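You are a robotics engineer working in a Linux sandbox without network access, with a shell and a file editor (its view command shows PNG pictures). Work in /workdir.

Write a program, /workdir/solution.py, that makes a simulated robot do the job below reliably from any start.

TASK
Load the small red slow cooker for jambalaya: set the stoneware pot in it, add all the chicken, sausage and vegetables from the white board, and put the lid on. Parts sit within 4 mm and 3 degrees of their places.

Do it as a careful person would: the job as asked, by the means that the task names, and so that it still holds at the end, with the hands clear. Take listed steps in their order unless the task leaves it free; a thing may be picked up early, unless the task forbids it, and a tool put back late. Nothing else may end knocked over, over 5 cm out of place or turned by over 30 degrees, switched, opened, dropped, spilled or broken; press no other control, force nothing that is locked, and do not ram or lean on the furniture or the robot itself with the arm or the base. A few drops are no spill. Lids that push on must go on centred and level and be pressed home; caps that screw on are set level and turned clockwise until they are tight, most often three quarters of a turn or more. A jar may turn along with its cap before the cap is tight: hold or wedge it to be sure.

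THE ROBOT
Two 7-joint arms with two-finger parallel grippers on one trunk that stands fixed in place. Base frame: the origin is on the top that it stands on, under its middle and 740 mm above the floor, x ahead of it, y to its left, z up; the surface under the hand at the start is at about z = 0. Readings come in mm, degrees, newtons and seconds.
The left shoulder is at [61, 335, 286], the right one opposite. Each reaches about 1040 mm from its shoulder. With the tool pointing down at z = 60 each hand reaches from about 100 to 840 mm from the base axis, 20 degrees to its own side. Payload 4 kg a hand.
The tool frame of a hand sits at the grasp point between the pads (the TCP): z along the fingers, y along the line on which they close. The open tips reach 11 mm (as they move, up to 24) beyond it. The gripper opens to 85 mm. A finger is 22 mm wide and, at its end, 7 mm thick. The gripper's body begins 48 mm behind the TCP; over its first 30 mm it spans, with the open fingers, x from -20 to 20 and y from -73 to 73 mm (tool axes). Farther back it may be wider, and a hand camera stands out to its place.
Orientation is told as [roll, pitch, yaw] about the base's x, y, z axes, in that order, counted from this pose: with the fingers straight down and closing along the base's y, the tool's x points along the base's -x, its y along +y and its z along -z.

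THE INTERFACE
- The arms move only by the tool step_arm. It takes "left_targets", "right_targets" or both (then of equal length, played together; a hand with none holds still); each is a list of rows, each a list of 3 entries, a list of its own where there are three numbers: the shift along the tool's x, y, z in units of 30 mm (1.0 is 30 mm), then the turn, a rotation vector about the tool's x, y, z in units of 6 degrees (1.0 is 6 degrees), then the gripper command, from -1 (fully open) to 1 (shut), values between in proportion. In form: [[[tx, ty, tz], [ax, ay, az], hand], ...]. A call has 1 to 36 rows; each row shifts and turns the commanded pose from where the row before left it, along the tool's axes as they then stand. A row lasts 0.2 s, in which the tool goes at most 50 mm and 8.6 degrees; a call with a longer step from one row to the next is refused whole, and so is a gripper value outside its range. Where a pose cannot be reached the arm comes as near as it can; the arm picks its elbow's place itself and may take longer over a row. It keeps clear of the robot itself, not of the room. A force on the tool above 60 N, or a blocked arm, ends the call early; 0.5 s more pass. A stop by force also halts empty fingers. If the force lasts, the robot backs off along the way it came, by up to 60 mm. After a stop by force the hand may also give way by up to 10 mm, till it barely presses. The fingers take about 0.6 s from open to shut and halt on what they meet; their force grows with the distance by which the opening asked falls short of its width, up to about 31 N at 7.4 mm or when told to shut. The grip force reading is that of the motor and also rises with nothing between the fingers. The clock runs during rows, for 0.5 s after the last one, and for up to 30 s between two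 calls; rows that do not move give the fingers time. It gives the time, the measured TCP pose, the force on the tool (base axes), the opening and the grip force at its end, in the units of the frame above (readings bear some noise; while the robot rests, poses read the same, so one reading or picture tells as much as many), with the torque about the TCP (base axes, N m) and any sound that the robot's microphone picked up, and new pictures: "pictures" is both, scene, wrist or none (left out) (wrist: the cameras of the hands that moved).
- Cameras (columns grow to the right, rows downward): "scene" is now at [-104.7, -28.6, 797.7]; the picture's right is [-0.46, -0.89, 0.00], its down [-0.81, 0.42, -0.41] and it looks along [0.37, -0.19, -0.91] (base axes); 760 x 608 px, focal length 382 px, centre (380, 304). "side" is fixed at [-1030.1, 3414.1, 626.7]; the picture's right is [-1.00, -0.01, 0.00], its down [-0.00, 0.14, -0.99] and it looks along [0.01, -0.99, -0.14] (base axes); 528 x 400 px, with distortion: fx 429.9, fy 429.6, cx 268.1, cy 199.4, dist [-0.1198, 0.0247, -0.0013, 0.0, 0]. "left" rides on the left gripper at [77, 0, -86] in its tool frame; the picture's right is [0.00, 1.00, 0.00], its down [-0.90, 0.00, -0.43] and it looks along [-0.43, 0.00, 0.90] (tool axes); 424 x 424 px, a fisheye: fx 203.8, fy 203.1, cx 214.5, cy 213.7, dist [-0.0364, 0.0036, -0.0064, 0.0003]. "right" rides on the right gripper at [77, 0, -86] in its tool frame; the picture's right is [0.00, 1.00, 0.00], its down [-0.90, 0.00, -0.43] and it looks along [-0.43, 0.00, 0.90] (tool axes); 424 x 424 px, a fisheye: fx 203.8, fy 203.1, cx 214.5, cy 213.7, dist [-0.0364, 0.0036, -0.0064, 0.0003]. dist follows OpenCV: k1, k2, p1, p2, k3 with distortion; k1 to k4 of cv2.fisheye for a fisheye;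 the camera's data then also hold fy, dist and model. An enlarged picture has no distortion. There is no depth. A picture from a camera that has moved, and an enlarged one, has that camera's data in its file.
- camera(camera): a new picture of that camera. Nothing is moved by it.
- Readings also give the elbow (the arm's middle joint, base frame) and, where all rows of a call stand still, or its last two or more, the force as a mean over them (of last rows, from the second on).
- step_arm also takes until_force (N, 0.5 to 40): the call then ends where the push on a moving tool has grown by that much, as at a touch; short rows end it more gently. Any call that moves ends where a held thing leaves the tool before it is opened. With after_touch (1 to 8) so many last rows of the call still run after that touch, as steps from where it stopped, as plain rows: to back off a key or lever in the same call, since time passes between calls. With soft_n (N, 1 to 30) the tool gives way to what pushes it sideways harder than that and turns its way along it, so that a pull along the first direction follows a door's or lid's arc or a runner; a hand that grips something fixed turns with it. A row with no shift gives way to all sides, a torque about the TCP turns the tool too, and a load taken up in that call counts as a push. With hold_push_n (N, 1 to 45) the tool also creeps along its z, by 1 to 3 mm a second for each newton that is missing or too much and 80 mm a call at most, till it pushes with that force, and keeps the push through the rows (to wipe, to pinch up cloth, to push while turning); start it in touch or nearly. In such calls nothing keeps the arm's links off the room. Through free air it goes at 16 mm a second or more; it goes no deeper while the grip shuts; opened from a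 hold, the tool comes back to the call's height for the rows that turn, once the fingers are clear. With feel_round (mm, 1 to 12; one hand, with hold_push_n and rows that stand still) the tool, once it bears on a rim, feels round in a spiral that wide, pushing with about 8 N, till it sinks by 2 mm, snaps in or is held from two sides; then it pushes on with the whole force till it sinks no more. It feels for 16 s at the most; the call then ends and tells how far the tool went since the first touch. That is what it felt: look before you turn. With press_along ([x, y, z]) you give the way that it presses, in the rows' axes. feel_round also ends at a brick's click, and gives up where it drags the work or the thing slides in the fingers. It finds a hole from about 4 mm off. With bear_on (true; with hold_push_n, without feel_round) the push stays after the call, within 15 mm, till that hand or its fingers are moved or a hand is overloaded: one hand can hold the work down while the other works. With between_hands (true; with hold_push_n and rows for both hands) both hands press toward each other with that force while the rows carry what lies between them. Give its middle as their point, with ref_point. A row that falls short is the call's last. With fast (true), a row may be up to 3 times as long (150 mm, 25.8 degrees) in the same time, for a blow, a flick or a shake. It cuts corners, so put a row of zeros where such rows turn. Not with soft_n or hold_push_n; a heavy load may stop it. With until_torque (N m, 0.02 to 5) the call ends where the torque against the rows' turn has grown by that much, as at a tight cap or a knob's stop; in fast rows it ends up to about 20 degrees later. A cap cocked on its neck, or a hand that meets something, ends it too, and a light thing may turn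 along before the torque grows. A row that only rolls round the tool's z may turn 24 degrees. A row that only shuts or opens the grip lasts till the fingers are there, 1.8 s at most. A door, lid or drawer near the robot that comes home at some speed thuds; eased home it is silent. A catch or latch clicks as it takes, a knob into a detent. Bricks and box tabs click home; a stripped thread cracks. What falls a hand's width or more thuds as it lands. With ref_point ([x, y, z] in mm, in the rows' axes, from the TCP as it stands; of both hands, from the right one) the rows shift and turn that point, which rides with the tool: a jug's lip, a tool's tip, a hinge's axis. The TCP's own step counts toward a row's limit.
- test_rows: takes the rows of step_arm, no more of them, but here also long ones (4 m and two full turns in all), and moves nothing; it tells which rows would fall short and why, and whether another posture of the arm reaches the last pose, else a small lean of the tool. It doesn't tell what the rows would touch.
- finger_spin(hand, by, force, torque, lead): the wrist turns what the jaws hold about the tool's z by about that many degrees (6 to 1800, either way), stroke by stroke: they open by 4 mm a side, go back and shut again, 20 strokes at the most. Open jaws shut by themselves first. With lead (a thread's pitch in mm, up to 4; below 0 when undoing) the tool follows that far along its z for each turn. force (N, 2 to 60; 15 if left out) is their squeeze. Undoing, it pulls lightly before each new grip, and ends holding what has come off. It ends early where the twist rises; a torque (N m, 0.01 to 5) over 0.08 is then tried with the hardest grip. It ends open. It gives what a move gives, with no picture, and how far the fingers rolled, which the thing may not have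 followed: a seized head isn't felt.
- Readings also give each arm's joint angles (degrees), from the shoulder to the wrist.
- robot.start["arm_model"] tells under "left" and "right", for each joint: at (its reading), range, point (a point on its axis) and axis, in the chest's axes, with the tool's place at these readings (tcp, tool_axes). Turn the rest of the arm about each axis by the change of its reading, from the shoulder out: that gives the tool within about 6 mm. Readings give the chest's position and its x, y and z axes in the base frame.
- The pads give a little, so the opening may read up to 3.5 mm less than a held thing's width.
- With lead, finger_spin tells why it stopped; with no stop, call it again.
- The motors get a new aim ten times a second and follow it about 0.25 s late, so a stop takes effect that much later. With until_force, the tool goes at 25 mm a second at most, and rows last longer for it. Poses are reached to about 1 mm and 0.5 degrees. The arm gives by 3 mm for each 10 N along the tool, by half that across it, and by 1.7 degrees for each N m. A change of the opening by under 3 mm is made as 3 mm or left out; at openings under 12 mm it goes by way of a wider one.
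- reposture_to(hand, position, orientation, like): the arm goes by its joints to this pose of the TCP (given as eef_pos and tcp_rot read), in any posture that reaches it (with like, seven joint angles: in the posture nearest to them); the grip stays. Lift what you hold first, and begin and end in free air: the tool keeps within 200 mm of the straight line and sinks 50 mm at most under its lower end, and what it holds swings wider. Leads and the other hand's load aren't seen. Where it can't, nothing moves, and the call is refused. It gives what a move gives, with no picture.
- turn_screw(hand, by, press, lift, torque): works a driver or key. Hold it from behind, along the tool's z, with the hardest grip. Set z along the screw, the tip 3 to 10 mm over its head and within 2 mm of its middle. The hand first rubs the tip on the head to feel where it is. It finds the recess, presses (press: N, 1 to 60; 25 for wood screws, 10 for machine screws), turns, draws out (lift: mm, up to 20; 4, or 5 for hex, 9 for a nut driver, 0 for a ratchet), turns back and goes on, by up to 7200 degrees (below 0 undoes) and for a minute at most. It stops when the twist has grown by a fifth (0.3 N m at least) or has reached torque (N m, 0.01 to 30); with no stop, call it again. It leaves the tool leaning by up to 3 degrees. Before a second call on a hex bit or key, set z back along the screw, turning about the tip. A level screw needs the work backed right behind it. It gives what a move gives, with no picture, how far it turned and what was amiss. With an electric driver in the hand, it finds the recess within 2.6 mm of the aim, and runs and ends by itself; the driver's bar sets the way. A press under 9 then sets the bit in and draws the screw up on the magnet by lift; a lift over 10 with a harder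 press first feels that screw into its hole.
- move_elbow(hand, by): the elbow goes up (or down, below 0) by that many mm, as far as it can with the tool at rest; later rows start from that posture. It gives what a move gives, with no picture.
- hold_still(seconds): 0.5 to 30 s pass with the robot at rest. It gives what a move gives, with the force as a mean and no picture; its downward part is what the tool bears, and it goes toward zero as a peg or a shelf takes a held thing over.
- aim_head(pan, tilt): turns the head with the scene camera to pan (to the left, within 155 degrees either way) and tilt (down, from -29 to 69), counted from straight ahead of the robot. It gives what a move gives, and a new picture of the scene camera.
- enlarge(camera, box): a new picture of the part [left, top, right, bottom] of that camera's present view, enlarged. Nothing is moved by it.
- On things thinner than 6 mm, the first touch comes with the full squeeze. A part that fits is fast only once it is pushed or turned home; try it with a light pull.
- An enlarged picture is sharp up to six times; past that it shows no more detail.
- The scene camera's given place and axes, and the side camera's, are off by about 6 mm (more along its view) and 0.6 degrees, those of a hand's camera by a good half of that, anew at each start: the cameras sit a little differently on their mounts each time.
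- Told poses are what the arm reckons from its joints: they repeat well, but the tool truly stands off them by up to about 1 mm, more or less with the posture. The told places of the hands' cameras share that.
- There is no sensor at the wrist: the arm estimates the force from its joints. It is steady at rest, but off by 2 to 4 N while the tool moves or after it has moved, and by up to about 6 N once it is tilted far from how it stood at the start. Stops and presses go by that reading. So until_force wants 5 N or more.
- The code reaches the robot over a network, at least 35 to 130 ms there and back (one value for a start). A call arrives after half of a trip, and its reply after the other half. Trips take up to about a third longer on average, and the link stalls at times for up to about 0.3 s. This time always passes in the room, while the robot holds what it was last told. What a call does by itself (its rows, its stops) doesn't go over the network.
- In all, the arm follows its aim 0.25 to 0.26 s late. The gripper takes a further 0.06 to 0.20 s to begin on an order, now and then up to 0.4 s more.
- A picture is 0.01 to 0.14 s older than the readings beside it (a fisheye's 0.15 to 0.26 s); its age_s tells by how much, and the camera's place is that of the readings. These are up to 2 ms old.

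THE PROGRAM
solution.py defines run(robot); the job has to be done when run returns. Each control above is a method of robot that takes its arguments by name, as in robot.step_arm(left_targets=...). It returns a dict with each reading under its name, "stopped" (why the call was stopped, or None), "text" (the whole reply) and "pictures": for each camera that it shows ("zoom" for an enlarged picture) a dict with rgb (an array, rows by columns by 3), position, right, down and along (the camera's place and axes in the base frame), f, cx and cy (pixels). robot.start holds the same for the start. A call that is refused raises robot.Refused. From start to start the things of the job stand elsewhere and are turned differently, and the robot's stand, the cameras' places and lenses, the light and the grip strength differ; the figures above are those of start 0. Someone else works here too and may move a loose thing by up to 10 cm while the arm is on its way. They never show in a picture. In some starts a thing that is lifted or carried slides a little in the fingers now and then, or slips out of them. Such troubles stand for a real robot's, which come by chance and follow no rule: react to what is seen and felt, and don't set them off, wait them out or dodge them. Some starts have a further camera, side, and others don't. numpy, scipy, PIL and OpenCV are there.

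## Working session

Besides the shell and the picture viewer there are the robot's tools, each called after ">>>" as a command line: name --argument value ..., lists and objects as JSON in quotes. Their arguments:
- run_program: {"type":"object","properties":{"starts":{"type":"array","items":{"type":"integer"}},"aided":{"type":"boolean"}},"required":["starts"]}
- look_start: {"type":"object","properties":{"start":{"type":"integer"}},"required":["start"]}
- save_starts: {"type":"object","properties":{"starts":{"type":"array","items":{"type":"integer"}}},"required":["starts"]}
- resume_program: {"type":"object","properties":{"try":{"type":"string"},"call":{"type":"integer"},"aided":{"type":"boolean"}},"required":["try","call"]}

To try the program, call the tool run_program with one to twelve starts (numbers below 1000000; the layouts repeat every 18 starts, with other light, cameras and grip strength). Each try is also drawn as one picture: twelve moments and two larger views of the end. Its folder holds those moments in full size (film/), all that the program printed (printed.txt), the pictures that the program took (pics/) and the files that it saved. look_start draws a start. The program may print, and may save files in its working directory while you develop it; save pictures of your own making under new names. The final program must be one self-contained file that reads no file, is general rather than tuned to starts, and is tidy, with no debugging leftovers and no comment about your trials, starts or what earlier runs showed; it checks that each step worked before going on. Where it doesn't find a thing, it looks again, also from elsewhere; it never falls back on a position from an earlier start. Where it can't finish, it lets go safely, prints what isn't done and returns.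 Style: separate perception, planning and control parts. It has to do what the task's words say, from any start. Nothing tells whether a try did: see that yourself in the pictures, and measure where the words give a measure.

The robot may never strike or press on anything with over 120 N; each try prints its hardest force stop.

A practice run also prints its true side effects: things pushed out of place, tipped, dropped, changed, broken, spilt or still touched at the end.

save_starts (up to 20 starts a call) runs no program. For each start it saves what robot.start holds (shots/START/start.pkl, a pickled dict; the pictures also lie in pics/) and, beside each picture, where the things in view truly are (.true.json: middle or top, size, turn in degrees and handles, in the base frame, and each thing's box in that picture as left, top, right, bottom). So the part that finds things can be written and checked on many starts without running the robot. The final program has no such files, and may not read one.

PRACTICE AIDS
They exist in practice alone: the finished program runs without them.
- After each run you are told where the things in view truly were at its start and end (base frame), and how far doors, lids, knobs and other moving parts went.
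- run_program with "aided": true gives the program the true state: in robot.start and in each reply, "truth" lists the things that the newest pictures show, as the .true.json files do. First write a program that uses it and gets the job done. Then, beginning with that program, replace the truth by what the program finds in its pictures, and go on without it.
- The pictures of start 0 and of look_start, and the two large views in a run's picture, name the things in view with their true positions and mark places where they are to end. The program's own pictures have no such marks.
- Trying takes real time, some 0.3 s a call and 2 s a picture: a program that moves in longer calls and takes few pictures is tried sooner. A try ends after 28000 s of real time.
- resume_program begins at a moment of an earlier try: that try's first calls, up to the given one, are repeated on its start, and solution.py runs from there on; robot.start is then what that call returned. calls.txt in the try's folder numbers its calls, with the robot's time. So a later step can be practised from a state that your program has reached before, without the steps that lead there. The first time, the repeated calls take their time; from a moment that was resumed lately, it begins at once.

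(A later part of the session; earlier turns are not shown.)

View /workdir/v/a.png

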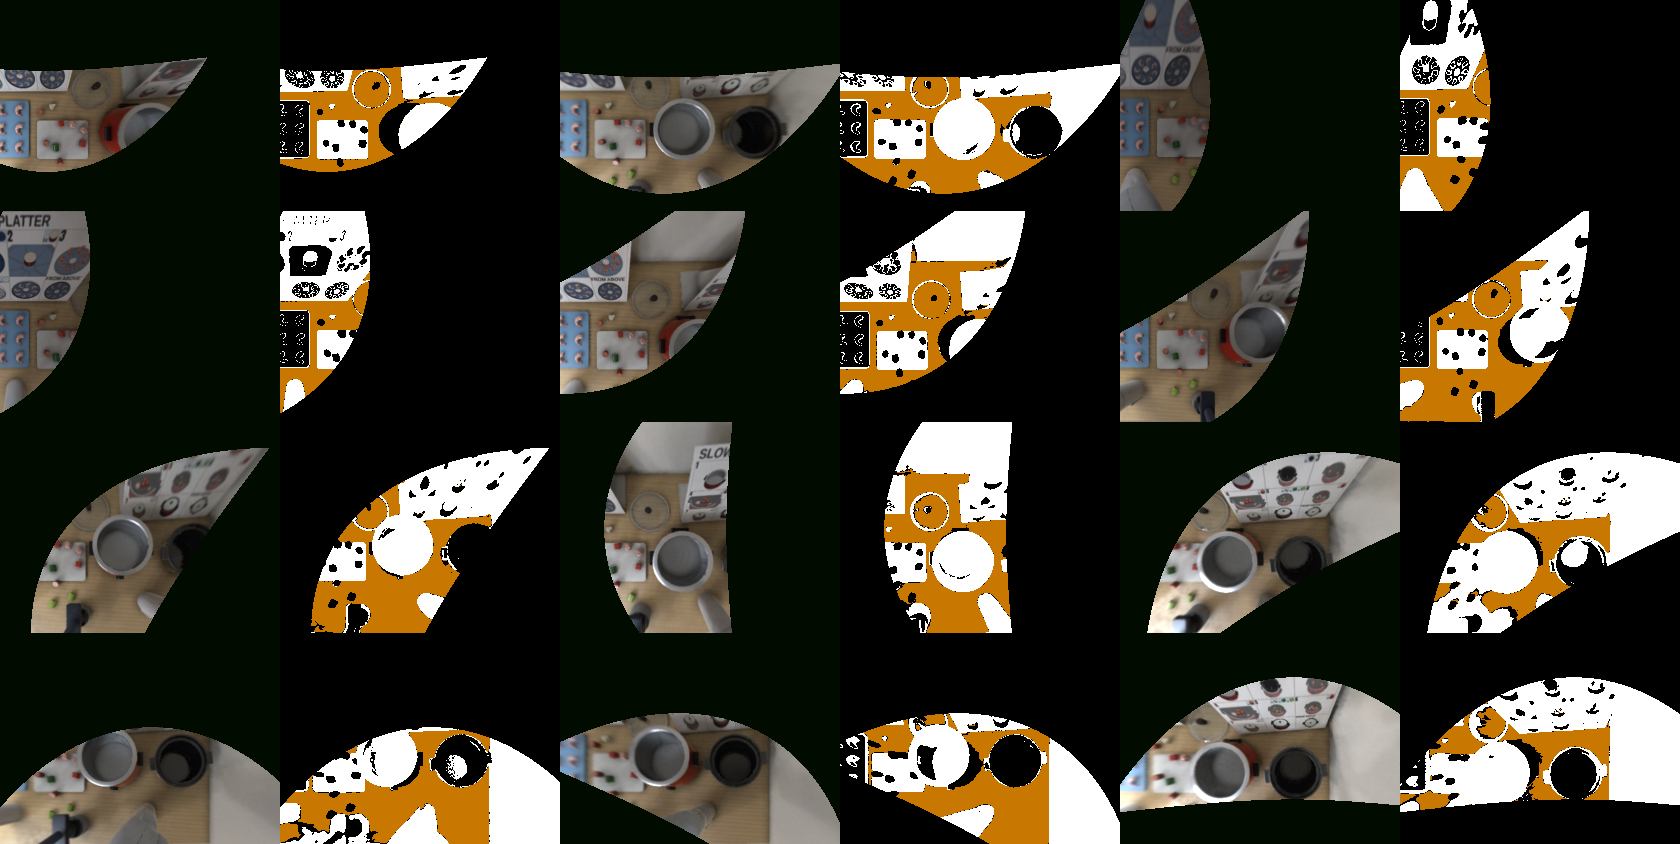

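```bash
cd /workdir && ls && wc -l src/* && cat src/0_head.py && cat src/1_perception.py
```

```text
col.py
core.py
dbg.py
ed.py
exp.py
exp0.py
kin.py
lay.py
lg.sh
lp.py
mk.sh
mont.py
off.py
pic.py
pics
pl.py
pl2.py
runs
shots
solution.py
src
start0
summ.py
t1.py
t2.py
t3.py
t4.py
t5.py
t6.py
t7.py
t8.py
tools.py
v
xlib.py
   94 src/0_head.py
  524 src/1_perception.py
  470 src/2_plan.py
  174 src/3_control.py
  499 src/4_task.py
 1761 total
"""Loads the small slow cooker: pot in, food in (in the recipe's order), lid on.

Lengths are millimetres and angles degrees, in the robot's base frame.
The file has four parts: perception, planning, control, and the job itself.
"""
import contextlib
import itertools
from dataclasses import dataclass, field

import cv2
import numpy as np
from scipy import ndimage, optimize
from scipy.spatial.transform import Rotation

# What the leaflet puts into the pot, in its order.
RECIPE = {"chicken": 2, "sausage": 3, "onion": 1, "pepper": 1, "celery": 2, "tomato": 2}

# Shapes of the things.
COOKER_R, COOKER_WELL_R, COOKER_TOP = 114.0, 96.0, 118.0
POT_R, POT_INNER_R, POT_BODY_R = 108.0, 84.5, 90.5
POT_TOP, POT_LEDGE, POT_FLANGE, POT_FLOOR = 96.0, 88.0, 82.0, 6.0
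POT_LUG_R, POT_TAPER = 127.0, 0.095
POT_SEAT = COOKER_TOP - POT_FLANGE
LID_R, LID_DOME, LID_TOP, KNOB_R = 96.0, 28.0, 51.0, 14.0
BOARD_TOP, FOOD_MIDDLE, FOOD_R = 8.0, 15.0, 16.0
LEAFLET_WIDTH, LEAFLET_TOP, LEAFLET_DEPTH = 420.0, 265.0, 140.0

# The robot.
SIDES = ("left", "right")
TOOL_DOWN = np.diag([-1.0, 1.0, -1.0])
CAMERA_AT = np.array([77.0, 0.0, -86.0])
FULL_OPENING = 85.0
SAFE_HEIGHT = 195.0
ALL_YAWS = range(0, 360, 30)
UP = np.array([0.0, 0.0, 1.0])


class Failure(Exception):
    """A step could not be done."""


def unit(vector):
    vector = np.asarray(vector, float)
    return vector / np.linalg.norm(vector, axis=-1, keepdims=True)


def heading(angle):
    """Level unit vector(s) at an angle from the x axis."""
    a = np.radians(angle)
    return np.stack([np.cos(a), np.sin(a), np.zeros_like(a)], -1)


def bearing(vector):
    return np.degrees(np.arctan2(vector[1], vector[0]))


def wrap(angle, period=360.0):
    return (angle + period / 2) % period - period / 2


def turn(axis, angle):
    return Rotation.from_rotvec(unit(axis) * angle, degrees=True).as_matrix()


def at_height(place, z):
    return np.array([place[0], place[1], z], float)


def level_distance(a, b):
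    return float(np.hypot(a[0] - b[0], a[1] - b[1]))


@dataclass
class Pose:
    p: np.ndarray
    R: np.ndarray

    def shifted(self, by):
        return Pose(self.p + by, self.R)

    def turned(self, about, rotation):
        return Pose(about + rotation @ (self.p - about), rotation @ self.R)

    def gap(self, other):
        """Distance and angle to another pose."""
        angle = Rotation.from_matrix(other.R @ self.R.T).magnitude()
        return np.linalg.norm(other.p - self.p), np.degrees(angle)

    def toward(self, other, share):
        spin = Rotation.from_matrix(other.R @ self.R.T).as_rotvec()
        return Pose(self.p + share * (other.p - self.p),
                    Rotation.from_rotvec(share * spin).as_matrix() @ self.R)




# ---------------------------------------------------------------------------
# Perception
# ---------------------------------------------------------------------------

# Colours are told as (light, pink, cool): log ratios, counted from the table's wood.
COLOUR_AXES = np.array([[1 / 3, 1 / 3, 1 / 3], [0.86, -1.37, 0.51], [-0.51, -0.35, 0.86]], np.float32)
LIGHT, PINK, COOL = range(3)
NEUTRAL = 0.33  # how cool grey, white and black things are


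class Camera:
    """What is learnt about a hand camera: how it sits on its mount, and its colour cast."""

    def __init__(self):
        self.mount, self.wood = np.zeros(6), None

    def balance(self, colours):
        """The colour of the wood among these pixels: the peak that has a neutral peak beside it."""
        colours = colours[colours[:, LIGHT] > 3]
        if self.wood is None:
            edges = np.arange(-1, 1, 0.01)
            counts = ndimage.gaussian_filter(np.histogram2d(*colours[:, 1:].T, bins=(edges, edges))[0], (2, 4))
            paired = counts * np.roll(counts, -round(NEUTRAL / 0.01), 1)
            self.wood = np.r_[4.2, edges[list(np.unravel_index(paired.argmax(), paired.shape))]]
        wood = self.wood
        for _ in range(3):
            near = np.linalg.norm(colours[:, 1:] - wood[1:], axis=1) < 0.1
            if near.mean() > 0.05:
                wood = np.median(colours[near], 0)
        return wood


class View:
    """A picture of a hand camera, and where it was taken from."""

    # Beyond this angle the lens shows nothing; from this slope on, the gripper may be in the way.
    FIELD, GRIPPER_SLOPE = 1.03, 0.12

    def __init__(self, picture, camera):
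        self.camera = camera
        self.told = Pose(np.array(picture["position"], float), Rotation.from_matrix(
            np.stack([picture["right"], picture["down"], picture["along"]], 1)).as_matrix())
        self.focal = np.array([picture["f"], picture["fy"]])
        self.middle, self.dist = np.array([picture["cx"], picture["cy"]]), np.array(picture["dist"])
        rgb = cv2.GaussianBlur(np.asarray(picture["rgb"], np.float32), (0, 0), 0.7)
        colours = np.log(rgb + 3) @ COLOUR_AXES.T
        self.colours = (colours - camera.balance(colours[::3, ::3].reshape(-1, 3))).astype(np.float32)

    def pose(self, mount=None):
        mount = self.camera.mount if mount is None else mount
        twist = Rotation.from_rotvec(mount[3:], degrees=True).as_matrix()
        return Pose(self.told.p + self.told.R @ mount[:3], self.told.R @ twist)

    @property
    def eye(self):
        return self.pose().p

    def sights(self, points):
        """Directions to the points, in the camera's axes."""
        pose = self.pose()
        return unit((points - pose.p) @ pose.R)

    def sample(self, points, whole=False):
        """Colours seen toward an array (rows, columns, 3) of points; NaN where there is no clear view."""
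        sight = self.sights(points)
        angle = np.arccos(np.clip(sight[..., 2:], -1, 1))
        bent = angle * (1 + sum(k * angle ** (2 * i + 2) for i, k in enumerate(self.dist)))
        pixels = (self.middle + self.focal * bent * sight[..., :2] / np.maximum(np.sin(angle), 1e-9)).astype(np.float32)
        colours = cv2.remap(self.colours, pixels[..., 0], pixels[..., 1], cv2.INTER_LINEAR)
        colours[(angle[..., 0] > self.FIELD) | (not whole) & (sight[..., 1] > self.GRIPPER_SLOPE)] = np.nan
        return colours

    def on_level(self, sights, z, mount=None):
        """Where the sights meet a level plane."""
        pose = self.pose(mount)
        rays = sights @ pose.R.T
        return pose.p + rays * ((z - pose.p[2]) / rays[..., 2:])


class Grid:
    """Square cells on a level plane; rows run along x and columns along y."""

    def __init__(self, low, high, step):
        self.step = step
        self.xs, self.ys = (np.arange(a, b + step / 2, step) for a, b in zip(low, high))
        self.shape = len(self.xs), len(self.ys)

    @classmethod
    def around(cls, centre, reach, step):
        return cls(np.array(centre[:2]) - reach, np.array(centre[:2]) + reach, step)

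    def points(self, z):
        return np.stack([*np.meshgrid(self.xs, self.ys, indexing="ij"), np.full(self.shape, float(z))], -1)

    def place(self, row, column, z):
        return np.array([self.xs[0] + row * self.step, self.ys[0] + column * self.step, z])

    def ring(self, inner, outer):
        """Kernel of the cells between two radii."""
        n = int(outer / self.step)
        r = np.hypot(*np.mgrid[-n:n + 1, -n:n + 1]) * self.step
        return ((r >= inner) & (r <= outer)).astype(np.float32)


TABLE = Grid((-100, -1250), (950, 900), 5.0)


def is_wood(colours):
    return (np.abs(colours[..., PINK]) < 0.1) & (np.abs(colours[..., COOL]) < 0.14) & (colours[..., LIGHT] > -0.9)


def is_white(colours):
    return (np.abs(colours[..., PINK]) < 0.12) & (np.abs(colours[..., COOL] - NEUTRAL) < 0.17) & (colours[..., LIGHT] > -0.8)


def is_black(colours):
    return (colours[..., LIGHT] < -1.3) | (colours[..., LIGHT] < -0.45) & (np.abs(colours[..., COOL] - NEUTRAL) < 0.2)


def is_glass(colours):
    return (np.abs(colours[..., PINK]) < 0.1) & (np.abs(colours[..., COOL] - 0.16) < 0.12) & (colours[..., LIGHT] > -0.9)


def is_blue(colours):
    return (colours[..., COOL] > 0.48) & (colours[..., PINK] < 0) & (colours[..., LIGHT] > -1)


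def warmth(colours):
    """Zero on all neutral things, light or dark, so that blurred edges of wood keep their place."""
    return np.exp(colours[..., LIGHT]) * (NEUTRAL - colours[..., COOL])


def brightness(colours):
    return np.exp(colours[..., LIGHT])


def backdrop(colours):
    """Higher on wood and on white things than on black ones, even where those shine."""
    return warmth(colours) / NEUTRAL + 0.6 * brightness(colours)


def mean_over(values, seen, kernel):
    """Mean of the values over the seen cells under a kernel, and the share of it that is seen."""
    def total(a):
        return cv2.filter2D(a.astype(np.float32), -1, kernel / kernel.sum(), borderType=cv2.BORDER_CONSTANT)
    share = total(seen)
    return total(np.where(seen, values, 0)) / np.maximum(share, 1e-3), share


def peaks(score, least, apart):
    """Rows and columns of the local maxima, best first."""
    rows, columns = np.nonzero((score > least) & (score == ndimage.maximum_filter(score, apart)))
    order = np.argsort(-score[rows, columns])
    return list(zip(rows[order], columns[order]))


@dataclass
class Rim:
    """The edge of a round thing: its inside passes the test, and the signal rises outside it."""
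    radius: float
    z: float
    test: callable
    signal: callable


@dataclass
class Tabs:
    """A pair of black handles, by where their sides show best."""
    radii: tuple
    z: float
    width: float


COOKER_RIM, COOKER_HANDLES = Rim(114.0, 116.5, is_white, warmth), Tabs((119.0, 129.0), 75.0, 58.0)
POT_RIM, POT_LUGS = Rim(107.4, 92.5, is_black, backdrop), Tabs((113.0, 123.0), 96.0, 50.0)
LID_RIM, LID_BAND = Rim(97.0, 3.0, is_glass, warmth), Rim(91.2, 5.0, is_black, brightness)


@dataclass
class Vessel:
    """A round thing: the middle of its foot, and the direction of its handles."""
    centre: np.ndarray
    yaw: float = None


@dataclass
class Circle:
    """A level circle as traced in one view."""
    view: View
    centre: np.ndarray
    radius: float
    sights: np.ndarray
    share: float


def fit_circle(points, centre, radius, stiffness):
    """Robust circle through level points; its radius is drawn toward the given one."""
    guess = np.r_[centre[:2], radius]
    for scale in (6, 4, 3, 2, 1.5, 1.5, 1.5):
        offsets = points[:, :2] - guess[:2]
        misfit = np.linalg.norm(offsets, axis=1) - guess[2]
        weights = 1 / (1 + (misfit / scale) ** 2) ** 2
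        J = np.c_[unit(offsets), np.ones(len(points))]
        guess = guess + np.linalg.solve(J.T @ (J * weights[:, None]) + np.diag([0.01, 0.01, stiffness]),
                                        J.T @ (weights * misfit) + [0, 0, stiffness * (radius - guess[2])])
    return at_height(guess, centre[2]), guess[2], np.abs(misfit)


def trace_circle(view, rim, foot, reach=16.0):
    """Follows the rim of a thing that stands near this place; None if too little of it shows."""
    spokes, centre, size = heading(np.arange(0, 360, 2.0)), foot + rim.z * UP, rim.radius
    pixel = np.linalg.norm(centre - view.eye) / view.focal[0]
    for span in (reach, max(5.0, 3 * pixel), max(4.0, 2.5 * pixel)):
        radii = size + np.arange(-span - 6, span + 6.1, 0.25)
        profiles = rim.signal(view.sample(centre + spokes[:, None] * radii[:, None]))
        rises = ndimage.gaussian_filter(profiles, (0.5, 2.5 * pixel), order=(0, 1), mode=("wrap", "nearest"))[:, 24:-24]
        seen = np.isfinite(rises).all(1)
        if seen.sum() < 30:
            return None
        rises = rises[seen]
        strong = rises.max(1) > 0.35 * np.percentile(rises.max(1), 70)
        points = (centre + spokes[seen] * radii[24:-24][rises.argmax(1), None])[strong]
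        if len(points) < 20:
            return None
        centre, size, misfit = fit_circle(points, centre, rim.radius, stiffness=3.0)
    good = misfit < max(1.0, 0.7 * pixel)
    return Circle(view, centre, size, view.sights(points[good]), good.mean() * len(points) / len(spokes))


def find_circle(view, rim, base=0.0, near=None, within=140.0):
    """The rim of a thing that stands at this height, or None."""
    grid = TABLE if near is None else Grid.around(near, within + rim.radius + 30, 4.0)
    colours = view.sample(grid.points(base + rim.z))
    seen = np.isfinite(colours[..., 0])
    inside, share = mean_over(rim.test(colours), seen, grid.ring(0.6 * rim.radius, rim.radius - 2))
    outside, _ = mean_over(is_wood(colours), seen, grid.ring(rim.radius + 3, rim.radius + 16))
    score = inside * (inside + outside) * np.clip(share / 0.6, 0, 1)
    circles = [trace_circle(view, rim, grid.place(*peak, base)) for peak in peaks(score, 0.6, 15)[:4]]
    circles = [c for c in circles if c and c.share > 0.25 and abs(c.radius - rim.radius) < 0.045 * rim.radius]
    return max(circles, key=lambda c: c.share, default=None)


def agreed_vessel(circles, rim):
    """The thing whose rim most of these circles show, or None."""
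    circles = [c for c in circles if c]
    groups = [[b for b in circles if np.linalg.norm(a.centre - b.centre) < 20] for a in circles]
    best = max(groups, key=lambda group: sum(c.share ** 2 for c in group), default=[])
    if sum(c.share for c in best) < 0.45:
        return None
    weights = [c.share ** 2 / np.sum((c.view.eye - c.centre) ** 2) for c in best]
    return Vessel(np.average([c.centre for c in best], 0, weights) - rim.z * UP)


def stands_there(view, rim, vessel):
    """Whether a view, even a slanting or partly blocked one, shows the rim where it is thought to be."""
    circle = trace_circle(view, rim, vessel.centre)
    print('  stands',circle and (round(circle.share,2),circle.centre-vessel.centre,round(circle.radius,1)))  #D
    return bool(circle) and circle.share > 0.15 and level_distance(circle.centre, vessel.centre) < 7


def find_walls(views):
    """How far the table is seen to reach, ahead and to the right."""
    wood = np.any([ndimage.binary_opening(is_wood(v.sample(TABLE.points(0), whole=True)), iterations=2)
                   for v in views], 0)
    labels, count = ndimage.label(wood)
    wood &= (np.bincount(labels.ravel()) > 250)[labels]
    wood[TABLE.xs < 60] = False
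    return TABLE.xs[wood.sum(1) >= 8].max(), TABLE.ys[wood.sum(0) >= 8].min()


def calibrate(camera, circles, rim, foot):
    """Finds how the camera sits on its mount from its views of one rim.

    Gives the place of the rim's foot as it then comes out, or None if the views don't agree.
    """
    z, radius = foot[2] + rim.z, rim.radius

    def misfits(x):
        return [np.linalg.norm(c.view.on_level(c.sights, z, x[:6])[:, :2] - x[6:], axis=1) - radius for c in circles]

    def residuals(x):
        return np.concatenate([m * np.sqrt(2 / len(m)) / 0.6 for m in misfits(x)]
                              + [x[:3] / [2.5, 2.5, 5.0], x[3:6] / 0.35])

    x = optimize.least_squares(residuals, np.r_[np.zeros(6), foot[:2]]).x
    print('  calib',len(circles),np.round(x,2).tolist(),[round(float(np.sqrt(np.mean(m ** 2))),2) for m in misfits(x)])  #D
    if max(np.sqrt(np.mean(m ** 2)) for m in misfits(x)) > 1.5:
        return None
    camera.mount = x[:6]
    return at_height(x[6:], foot[2])


def centre_camera(camera, first, second):
    """Shifts the camera on its mount so that two sightings of one piece, taken from opposite sides, agree."""
    axes, apart = (first.view.told.R - second.view.told.R)[:2], (second.centre - first.centre)[:2]
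    camera.mount[:3] += np.linalg.lstsq(axes, apart, rcond=None)[0]
    print('  centred',camera.mount)  #D


def rough_yaw(views, foot, rim, tabs):
    """Direction of a pair of tabs, which look black from wherever the rim leaves them in sight."""
    angles, radius = np.arange(0, 360, 2.0), tabs.radii[1] - 3
    points = foot + tabs.z * UP + radius * heading(angles)
    black, seen = np.zeros(len(angles)), np.zeros(len(angles))
    for view in views:
        colours = view.sample(points[None])[0]
        passing = points + (view.eye - points) * (rim.z - tabs.z) / (view.eye[2] - points[0, 2])
        clear = np.isfinite(colours[:, 0]) & (np.linalg.norm((passing - foot)[:, :2], axis=1) > rim.radius + 3)
        weight = clear / np.sum((view.eye - points) ** 2, 1) ** 2
        black += weight * ((colours[:, LIGHT] < -1) | (colours[:, LIGHT] < 0.1) & (colours[:, COOL] > 0.17))
        seen += weight
    share = np.where(seen > 0, black / np.maximum(seen, 1e-30), 0.4)
    steps = round(np.degrees(tabs.width / radius) / 2)
    score = ndimage.uniform_filter1d(share, steps, mode="wrap")
    score -= 0.3 * (np.roll(score, steps) + np.roll(score, -steps))
    return angles[(score + np.roll(score, len(angles) // 2)).argmax()]


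def trace_tab(view, foot, yaw, tabs):
    """Direction of a tab from the middle of its vessel, by its two sides; None if they don't show."""
    offsets = np.arange(-tabs.width / 2 - 24, tabs.width / 2 + 24, 0.25)
    points = (foot + tabs.z * UP + np.linspace(*tabs.radii, 12)[:, None, None] * heading(yaw)
              + offsets[:, None] * heading(yaw + 90))
    rises = ndimage.gaussian_filter1d(backdrop(view.sample(points)).mean(0), 5, order=1, mode="nearest")
    if not np.isfinite(rises).all():
        return None
    first, second = np.meshgrid(np.arange(len(offsets)), np.arange(len(offsets)), indexing="ij")
    fits = np.abs(offsets[second] - offsets[first] - tabs.width) < 5
    strength = np.where(fits, np.sqrt(np.maximum(-rises[first], 0) * np.maximum(rises[second], 0)), 0)
    if strength.max() < 0.006:
        return None
    sides = offsets[list(np.unravel_index(strength.argmax(), strength.shape))]
    return yaw + np.degrees(np.arctan2(sides.mean(), np.mean(tabs.radii)))


def find_yaw(views, foot, rim, tabs):
    """Direction of a pair of tabs, each traced from the nearest view; None if they don't show or disagree."""
    rough, found = rough_yaw(views, foot, rim, tabs), []
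    for yaw in (rough, rough + 180):
        view = min(views, key=lambda v: level_distance(v.eye, foot + tabs.radii[0] * heading(yaw)))
        traced = trace_tab(view, foot, yaw, tabs)
        found += [] if traced is None else [traced - yaw]
    print('  yaw',rough,np.array(found))  #D
    return rough + np.mean(found) if found and np.ptp(found) < 3 else None


def find_pot(view, near):
    """The pot, from a view above it; None if it isn't at the height of the given place."""
    circle = find_circle(view, POT_RIM, near[2], near)
    print('  pot circle',circle and (round(circle.share,2),circle.centre,round(circle.radius,1)))  #D
    if circle is None or circle.share < 0.35:
        return None
    foot = at_height(circle.centre, near[2])
    return Vessel(foot, find_yaw([view], foot, POT_RIM, POT_LUGS))


def find_leaflets(views, back_wall):
    """Front edges (right end, left end) of the leaflets that stand before the back wall."""
    maps = np.array([view.sample(TABLE.points(0)) for view in views])
    seen = np.isfinite(maps[..., 0]).sum(0)
    wood = is_wood(maps).any(0)
    evidence = is_white(maps).sum(0) / np.maximum(seen, 1) * ~wood
    x, y = np.mgrid[-20:21, -56:57] * TABLE.step
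    scores, yaws = [], np.arange(-20, 21, 2.0)
    for yaw in yaws:
        behind, aside = (x * d[0] + y * d[1] for d in (heading(yaw), heading(yaw + 90)))
        face, front = (0 < behind) & (behind < 20), (-20 < behind) & (behind < 0)
        span, beyond = np.abs(aside) < LEAFLET_WIDTH / 2, np.abs(np.abs(aside) - LEAFLET_WIDTH / 2 - 15) < 15
        white, share = mean_over(evidence, seen > 0, face * span * 1.0)
        scores.append((white * mean_over(wood, seen > 0, front * span * 1.0)[0]
                       - 0.1 * mean_over(evidence, seen > 0, face * beyond * 1.0)[0]) * (share > 0.5))
    scores = np.array(scores) * (np.abs(TABLE.xs - back_wall + 200) < 110)[:, None]
    edges = []
    for row, column in peaks(scores.max(0), 0.3, 81):
        half = LEAFLET_WIDTH / 2 * heading(yaws[scores[:, row, column].argmax()] + 90)
        edges.append((TABLE.place(row, column, 0) - half, TABLE.place(row, column, 0) + half))
    return edges


def find_lid(view, near=None):
    """The rim of the glass lid, if that lies on the table with its black knob in the middle; or None."""
    circle = find_circle(view, LID_RIM, near=near)
    if circle is None:
        return None
    knob = view.sample(Grid.around(circle.centre, 5, 2.5).points(LID_TOP - 3))
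    return circle if is_black(knob).mean() > 0.6 else None


@dataclass(eq=False)
class Piece:
    """A piece of food as seen in one view, with its outline as offsets from its middle."""
    kind: str
    centre: np.ndarray
    outline: np.ndarray
    view: View

    @property
    def slant(self):
        """How far from straight down it was seen, in degrees."""
        return np.degrees(np.arctan2(level_distance(self.view.eye, self.centre), self.view.eye[2] - self.centre[2]))


# Pink and cool of each kind of food.
FOOD_TINTS = {"chicken": (0.22, 0.10), "sausage": (0.37, -0.06), "onion": (-0.03, 0.20),
              "pepper": (-0.82, 0.03), "celery": (-0.55, -0.27), "tomato": (0.70, -0.35)}


def food_masks(colours, step):
    """Cells of red, of green and of pale food. Pale food lies between the wood and the board around it."""
    light, pink, cool = np.moveaxis(colours, -1, 0)
    seen, plain = np.isfinite(light), np.abs(pink + 0.015) < 0.075
    window = np.ones((2 * int(45 / step) + 1,) * 2, np.float32)
    level, share = mean_over(cool, seen & plain & (np.abs(cool) < 0.12), window)
    wood = np.where(share > 0.04, level, 0)
    level, share = mean_over(cool - wood, seen & plain & (np.abs(cool - wood - NEUTRAL) < 0.09) & (light > -0.5), window)
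    board = np.where(share > 0.15, level, NEUTRAL + 0.03)
    pale = plain & (cool - wood > 0.105) & (cool - wood < board - 0.05) & (light > -0.6)
    return (pink > 0.115) & (light > -1.7), (pink < -0.25) & (cool < 0.3) & (light > -1.7), pale


def find_pieces(view, grid, cooker):
    """The pieces of food on the table and the board; what lies on the blue tray is not meant."""
    points = grid.points(FOOD_MIDDLE)
    smooth = cv2.GaussianBlur(view.sample(points), (0, 0), 1.2 / grid.step)
    outside = np.linalg.norm((points - cooker.centre)[..., :2], axis=2) > COOKER_R + 1
    masks, seen = [mask & outside for mask in food_masks(smooth, grid.step)], np.isfinite(smooth[..., 0])
    blue = mean_over(is_blue(smooth), seen & ~masks[0], grid.ring(28, 40))[0]
    cut_off = ndimage.binary_dilation(~seen, border_value=True, iterations=2)
    pieces = []
    for mask, pale in zip(masks, (False, False, True)):
        mask = cv2.morphologyEx(mask.astype(np.uint8), cv2.MORPH_OPEN, grid.ring(0, 5.5).astype(np.uint8))
        depth = cv2.distanceTransform(mask, cv2.DIST_L2, 5) * grid.step
        labels = ndimage.label(mask)[0]
        for label, box in enumerate(ndimage.find_objects(labels), 1):
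            cells = np.argwhere(labels[box] == label) + [box[0].start, box[1].start]
            if not 260 < len(cells) * grid.step ** 2 < (1300 if pale else 3200) or cut_off[tuple(cells.T)].any():
                continue
            for part in split_blob(cells, depth[tuple(cells.T)], grid.step):
                middle = part.mean(0)
                centre, offsets = grid.place(*middle, FOOD_MIDDLE), (part - middle) * grid.step
                radii = np.linalg.norm(offsets, axis=1)
                if radii.max() > 32 or blue[tuple(middle.round().astype(int))] > 0.55:
                    continue
                tint = np.median(smooth[tuple(part[radii < 10].T)], 0)[1:]
                kind = min(FOOD_TINTS, key=lambda k: np.linalg.norm(tint - FOOD_TINTS[k]))
                if pale and not stands_out(view, centre, tint):
                    continue
                pieces.append(Piece(kind, centre, cv2.convexHull(offsets.astype(np.float32))[:, 0], view))
    return pieces


def stands_out(view, centre, tint):
    """Whether a pale patch is a thing of its own: greener than what is around it, and unlike most of that."""
    around = view.sample(centre + np.linspace(22, 27, 4)[:, None, None] * heading(np.arange(0, 360, 6.0)))
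    around = around[np.isfinite(around[..., 0])]
    return tint[0] - np.median(around[:, PINK]) < -0.016 and np.mean(np.abs(around[:, COOL] - tint[1]) > 0.06) > 0.75


def split_blob(cells, depths, step):
    """Shares a blob's cells among the pieces that touch in it."""
    seeds, free = [], depths > 7
    while free.any():
        seeds.append(cells[free][depths[free].argmax()])
        free &= np.linalg.norm(cells - seeds[-1], axis=1) * step > 23
    if not seeds:
        return []
    nearest = np.linalg.norm(cells[:, None] - np.array(seeds), axis=2).argmin(1)
    return [cells[nearest == i] for i in range(len(seeds))]


def read_ground(view, points):
    """Shares of these points that are raised (board or tray), and that other food takes up."""
    colours = view.sample(points)
    return 1 - is_wood(colours).mean(), np.mean((colours[..., PINK] > 0.13) | (colours[..., PINK] < -0.3))


def find_contents(view, pot):
    """Places on the pot's floor that food takes up."""
    points = Grid.around(pot.centre, POT_INNER_R, 4.0).points(pot.centre[2] + POT_FLOOR + FOOD_MIDDLE)
    colours = view.sample(points)
    taken = (np.linalg.norm((points - pot.centre)[..., :2], axis=2) < POT_INNER_R - 8) & (colours[..., LIGHT] > -1.5)
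    taken &= (np.abs(colours[..., PINK]) > 0.16) | (colours[..., LIGHT] > -0.3)
    return points[ndimage.binary_opening(taken, np.ones((3, 3)))]


@dataclass
class Scene:
    """What is known of the room and of the things in it."""
    walls: tuple
    leaflets: list = field(default_factory=list)
    cooker: Vessel = None
    pot: Vessel = None
    lid: Vessel = None
    food: list = field(default_factory=list)

    @property
    def pot_is_in(self):
        return bool(self.pot) and self.pot.centre[2] > POT_SEAT / 2

    def place_pot(self, pot):
        """Lists the pot. If it is in the cooker and far from where that was, they have moved together."""
        self.pot = pot
        if self.pot_is_in and not (self.cooker and level_distance(pot.centre, self.cooker.centre) < 12):
            self.cooker = Vessel(at_height(pot.centre, 0))

    def find_vessels(self, views):
        """Lists the cooker, the pot and the lid from overviews; of what hasn't moved, the closer measure is kept."""
        def newer(known, found):
            return known if not found or known and np.linalg.norm(known.centre - found.centre) < 12 else found

        pots = [find_circle(view, POT_RIM, z) for view in views for z in (0, POT_SEAT)]
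        self.place_pot(newer(self.pot, agreed_vessel(pots, POT_RIM)))
        if not self.pot_is_in:
            self.cooker = newer(self.cooker, agreed_vessel([find_circle(v, COOKER_RIM) for v in views], COOKER_RIM))
        self.lid = newer(self.lid, agreed_vessel([find_lid(view) for view in views], LID_RIM))

    def note(self, pieces):
        """Lists pieces of food in place of their earlier sightings."""
        for piece in pieces:
            self.food = [p for p in self.food if level_distance(p.centre, piece.centre) > 20] + [piece]
```

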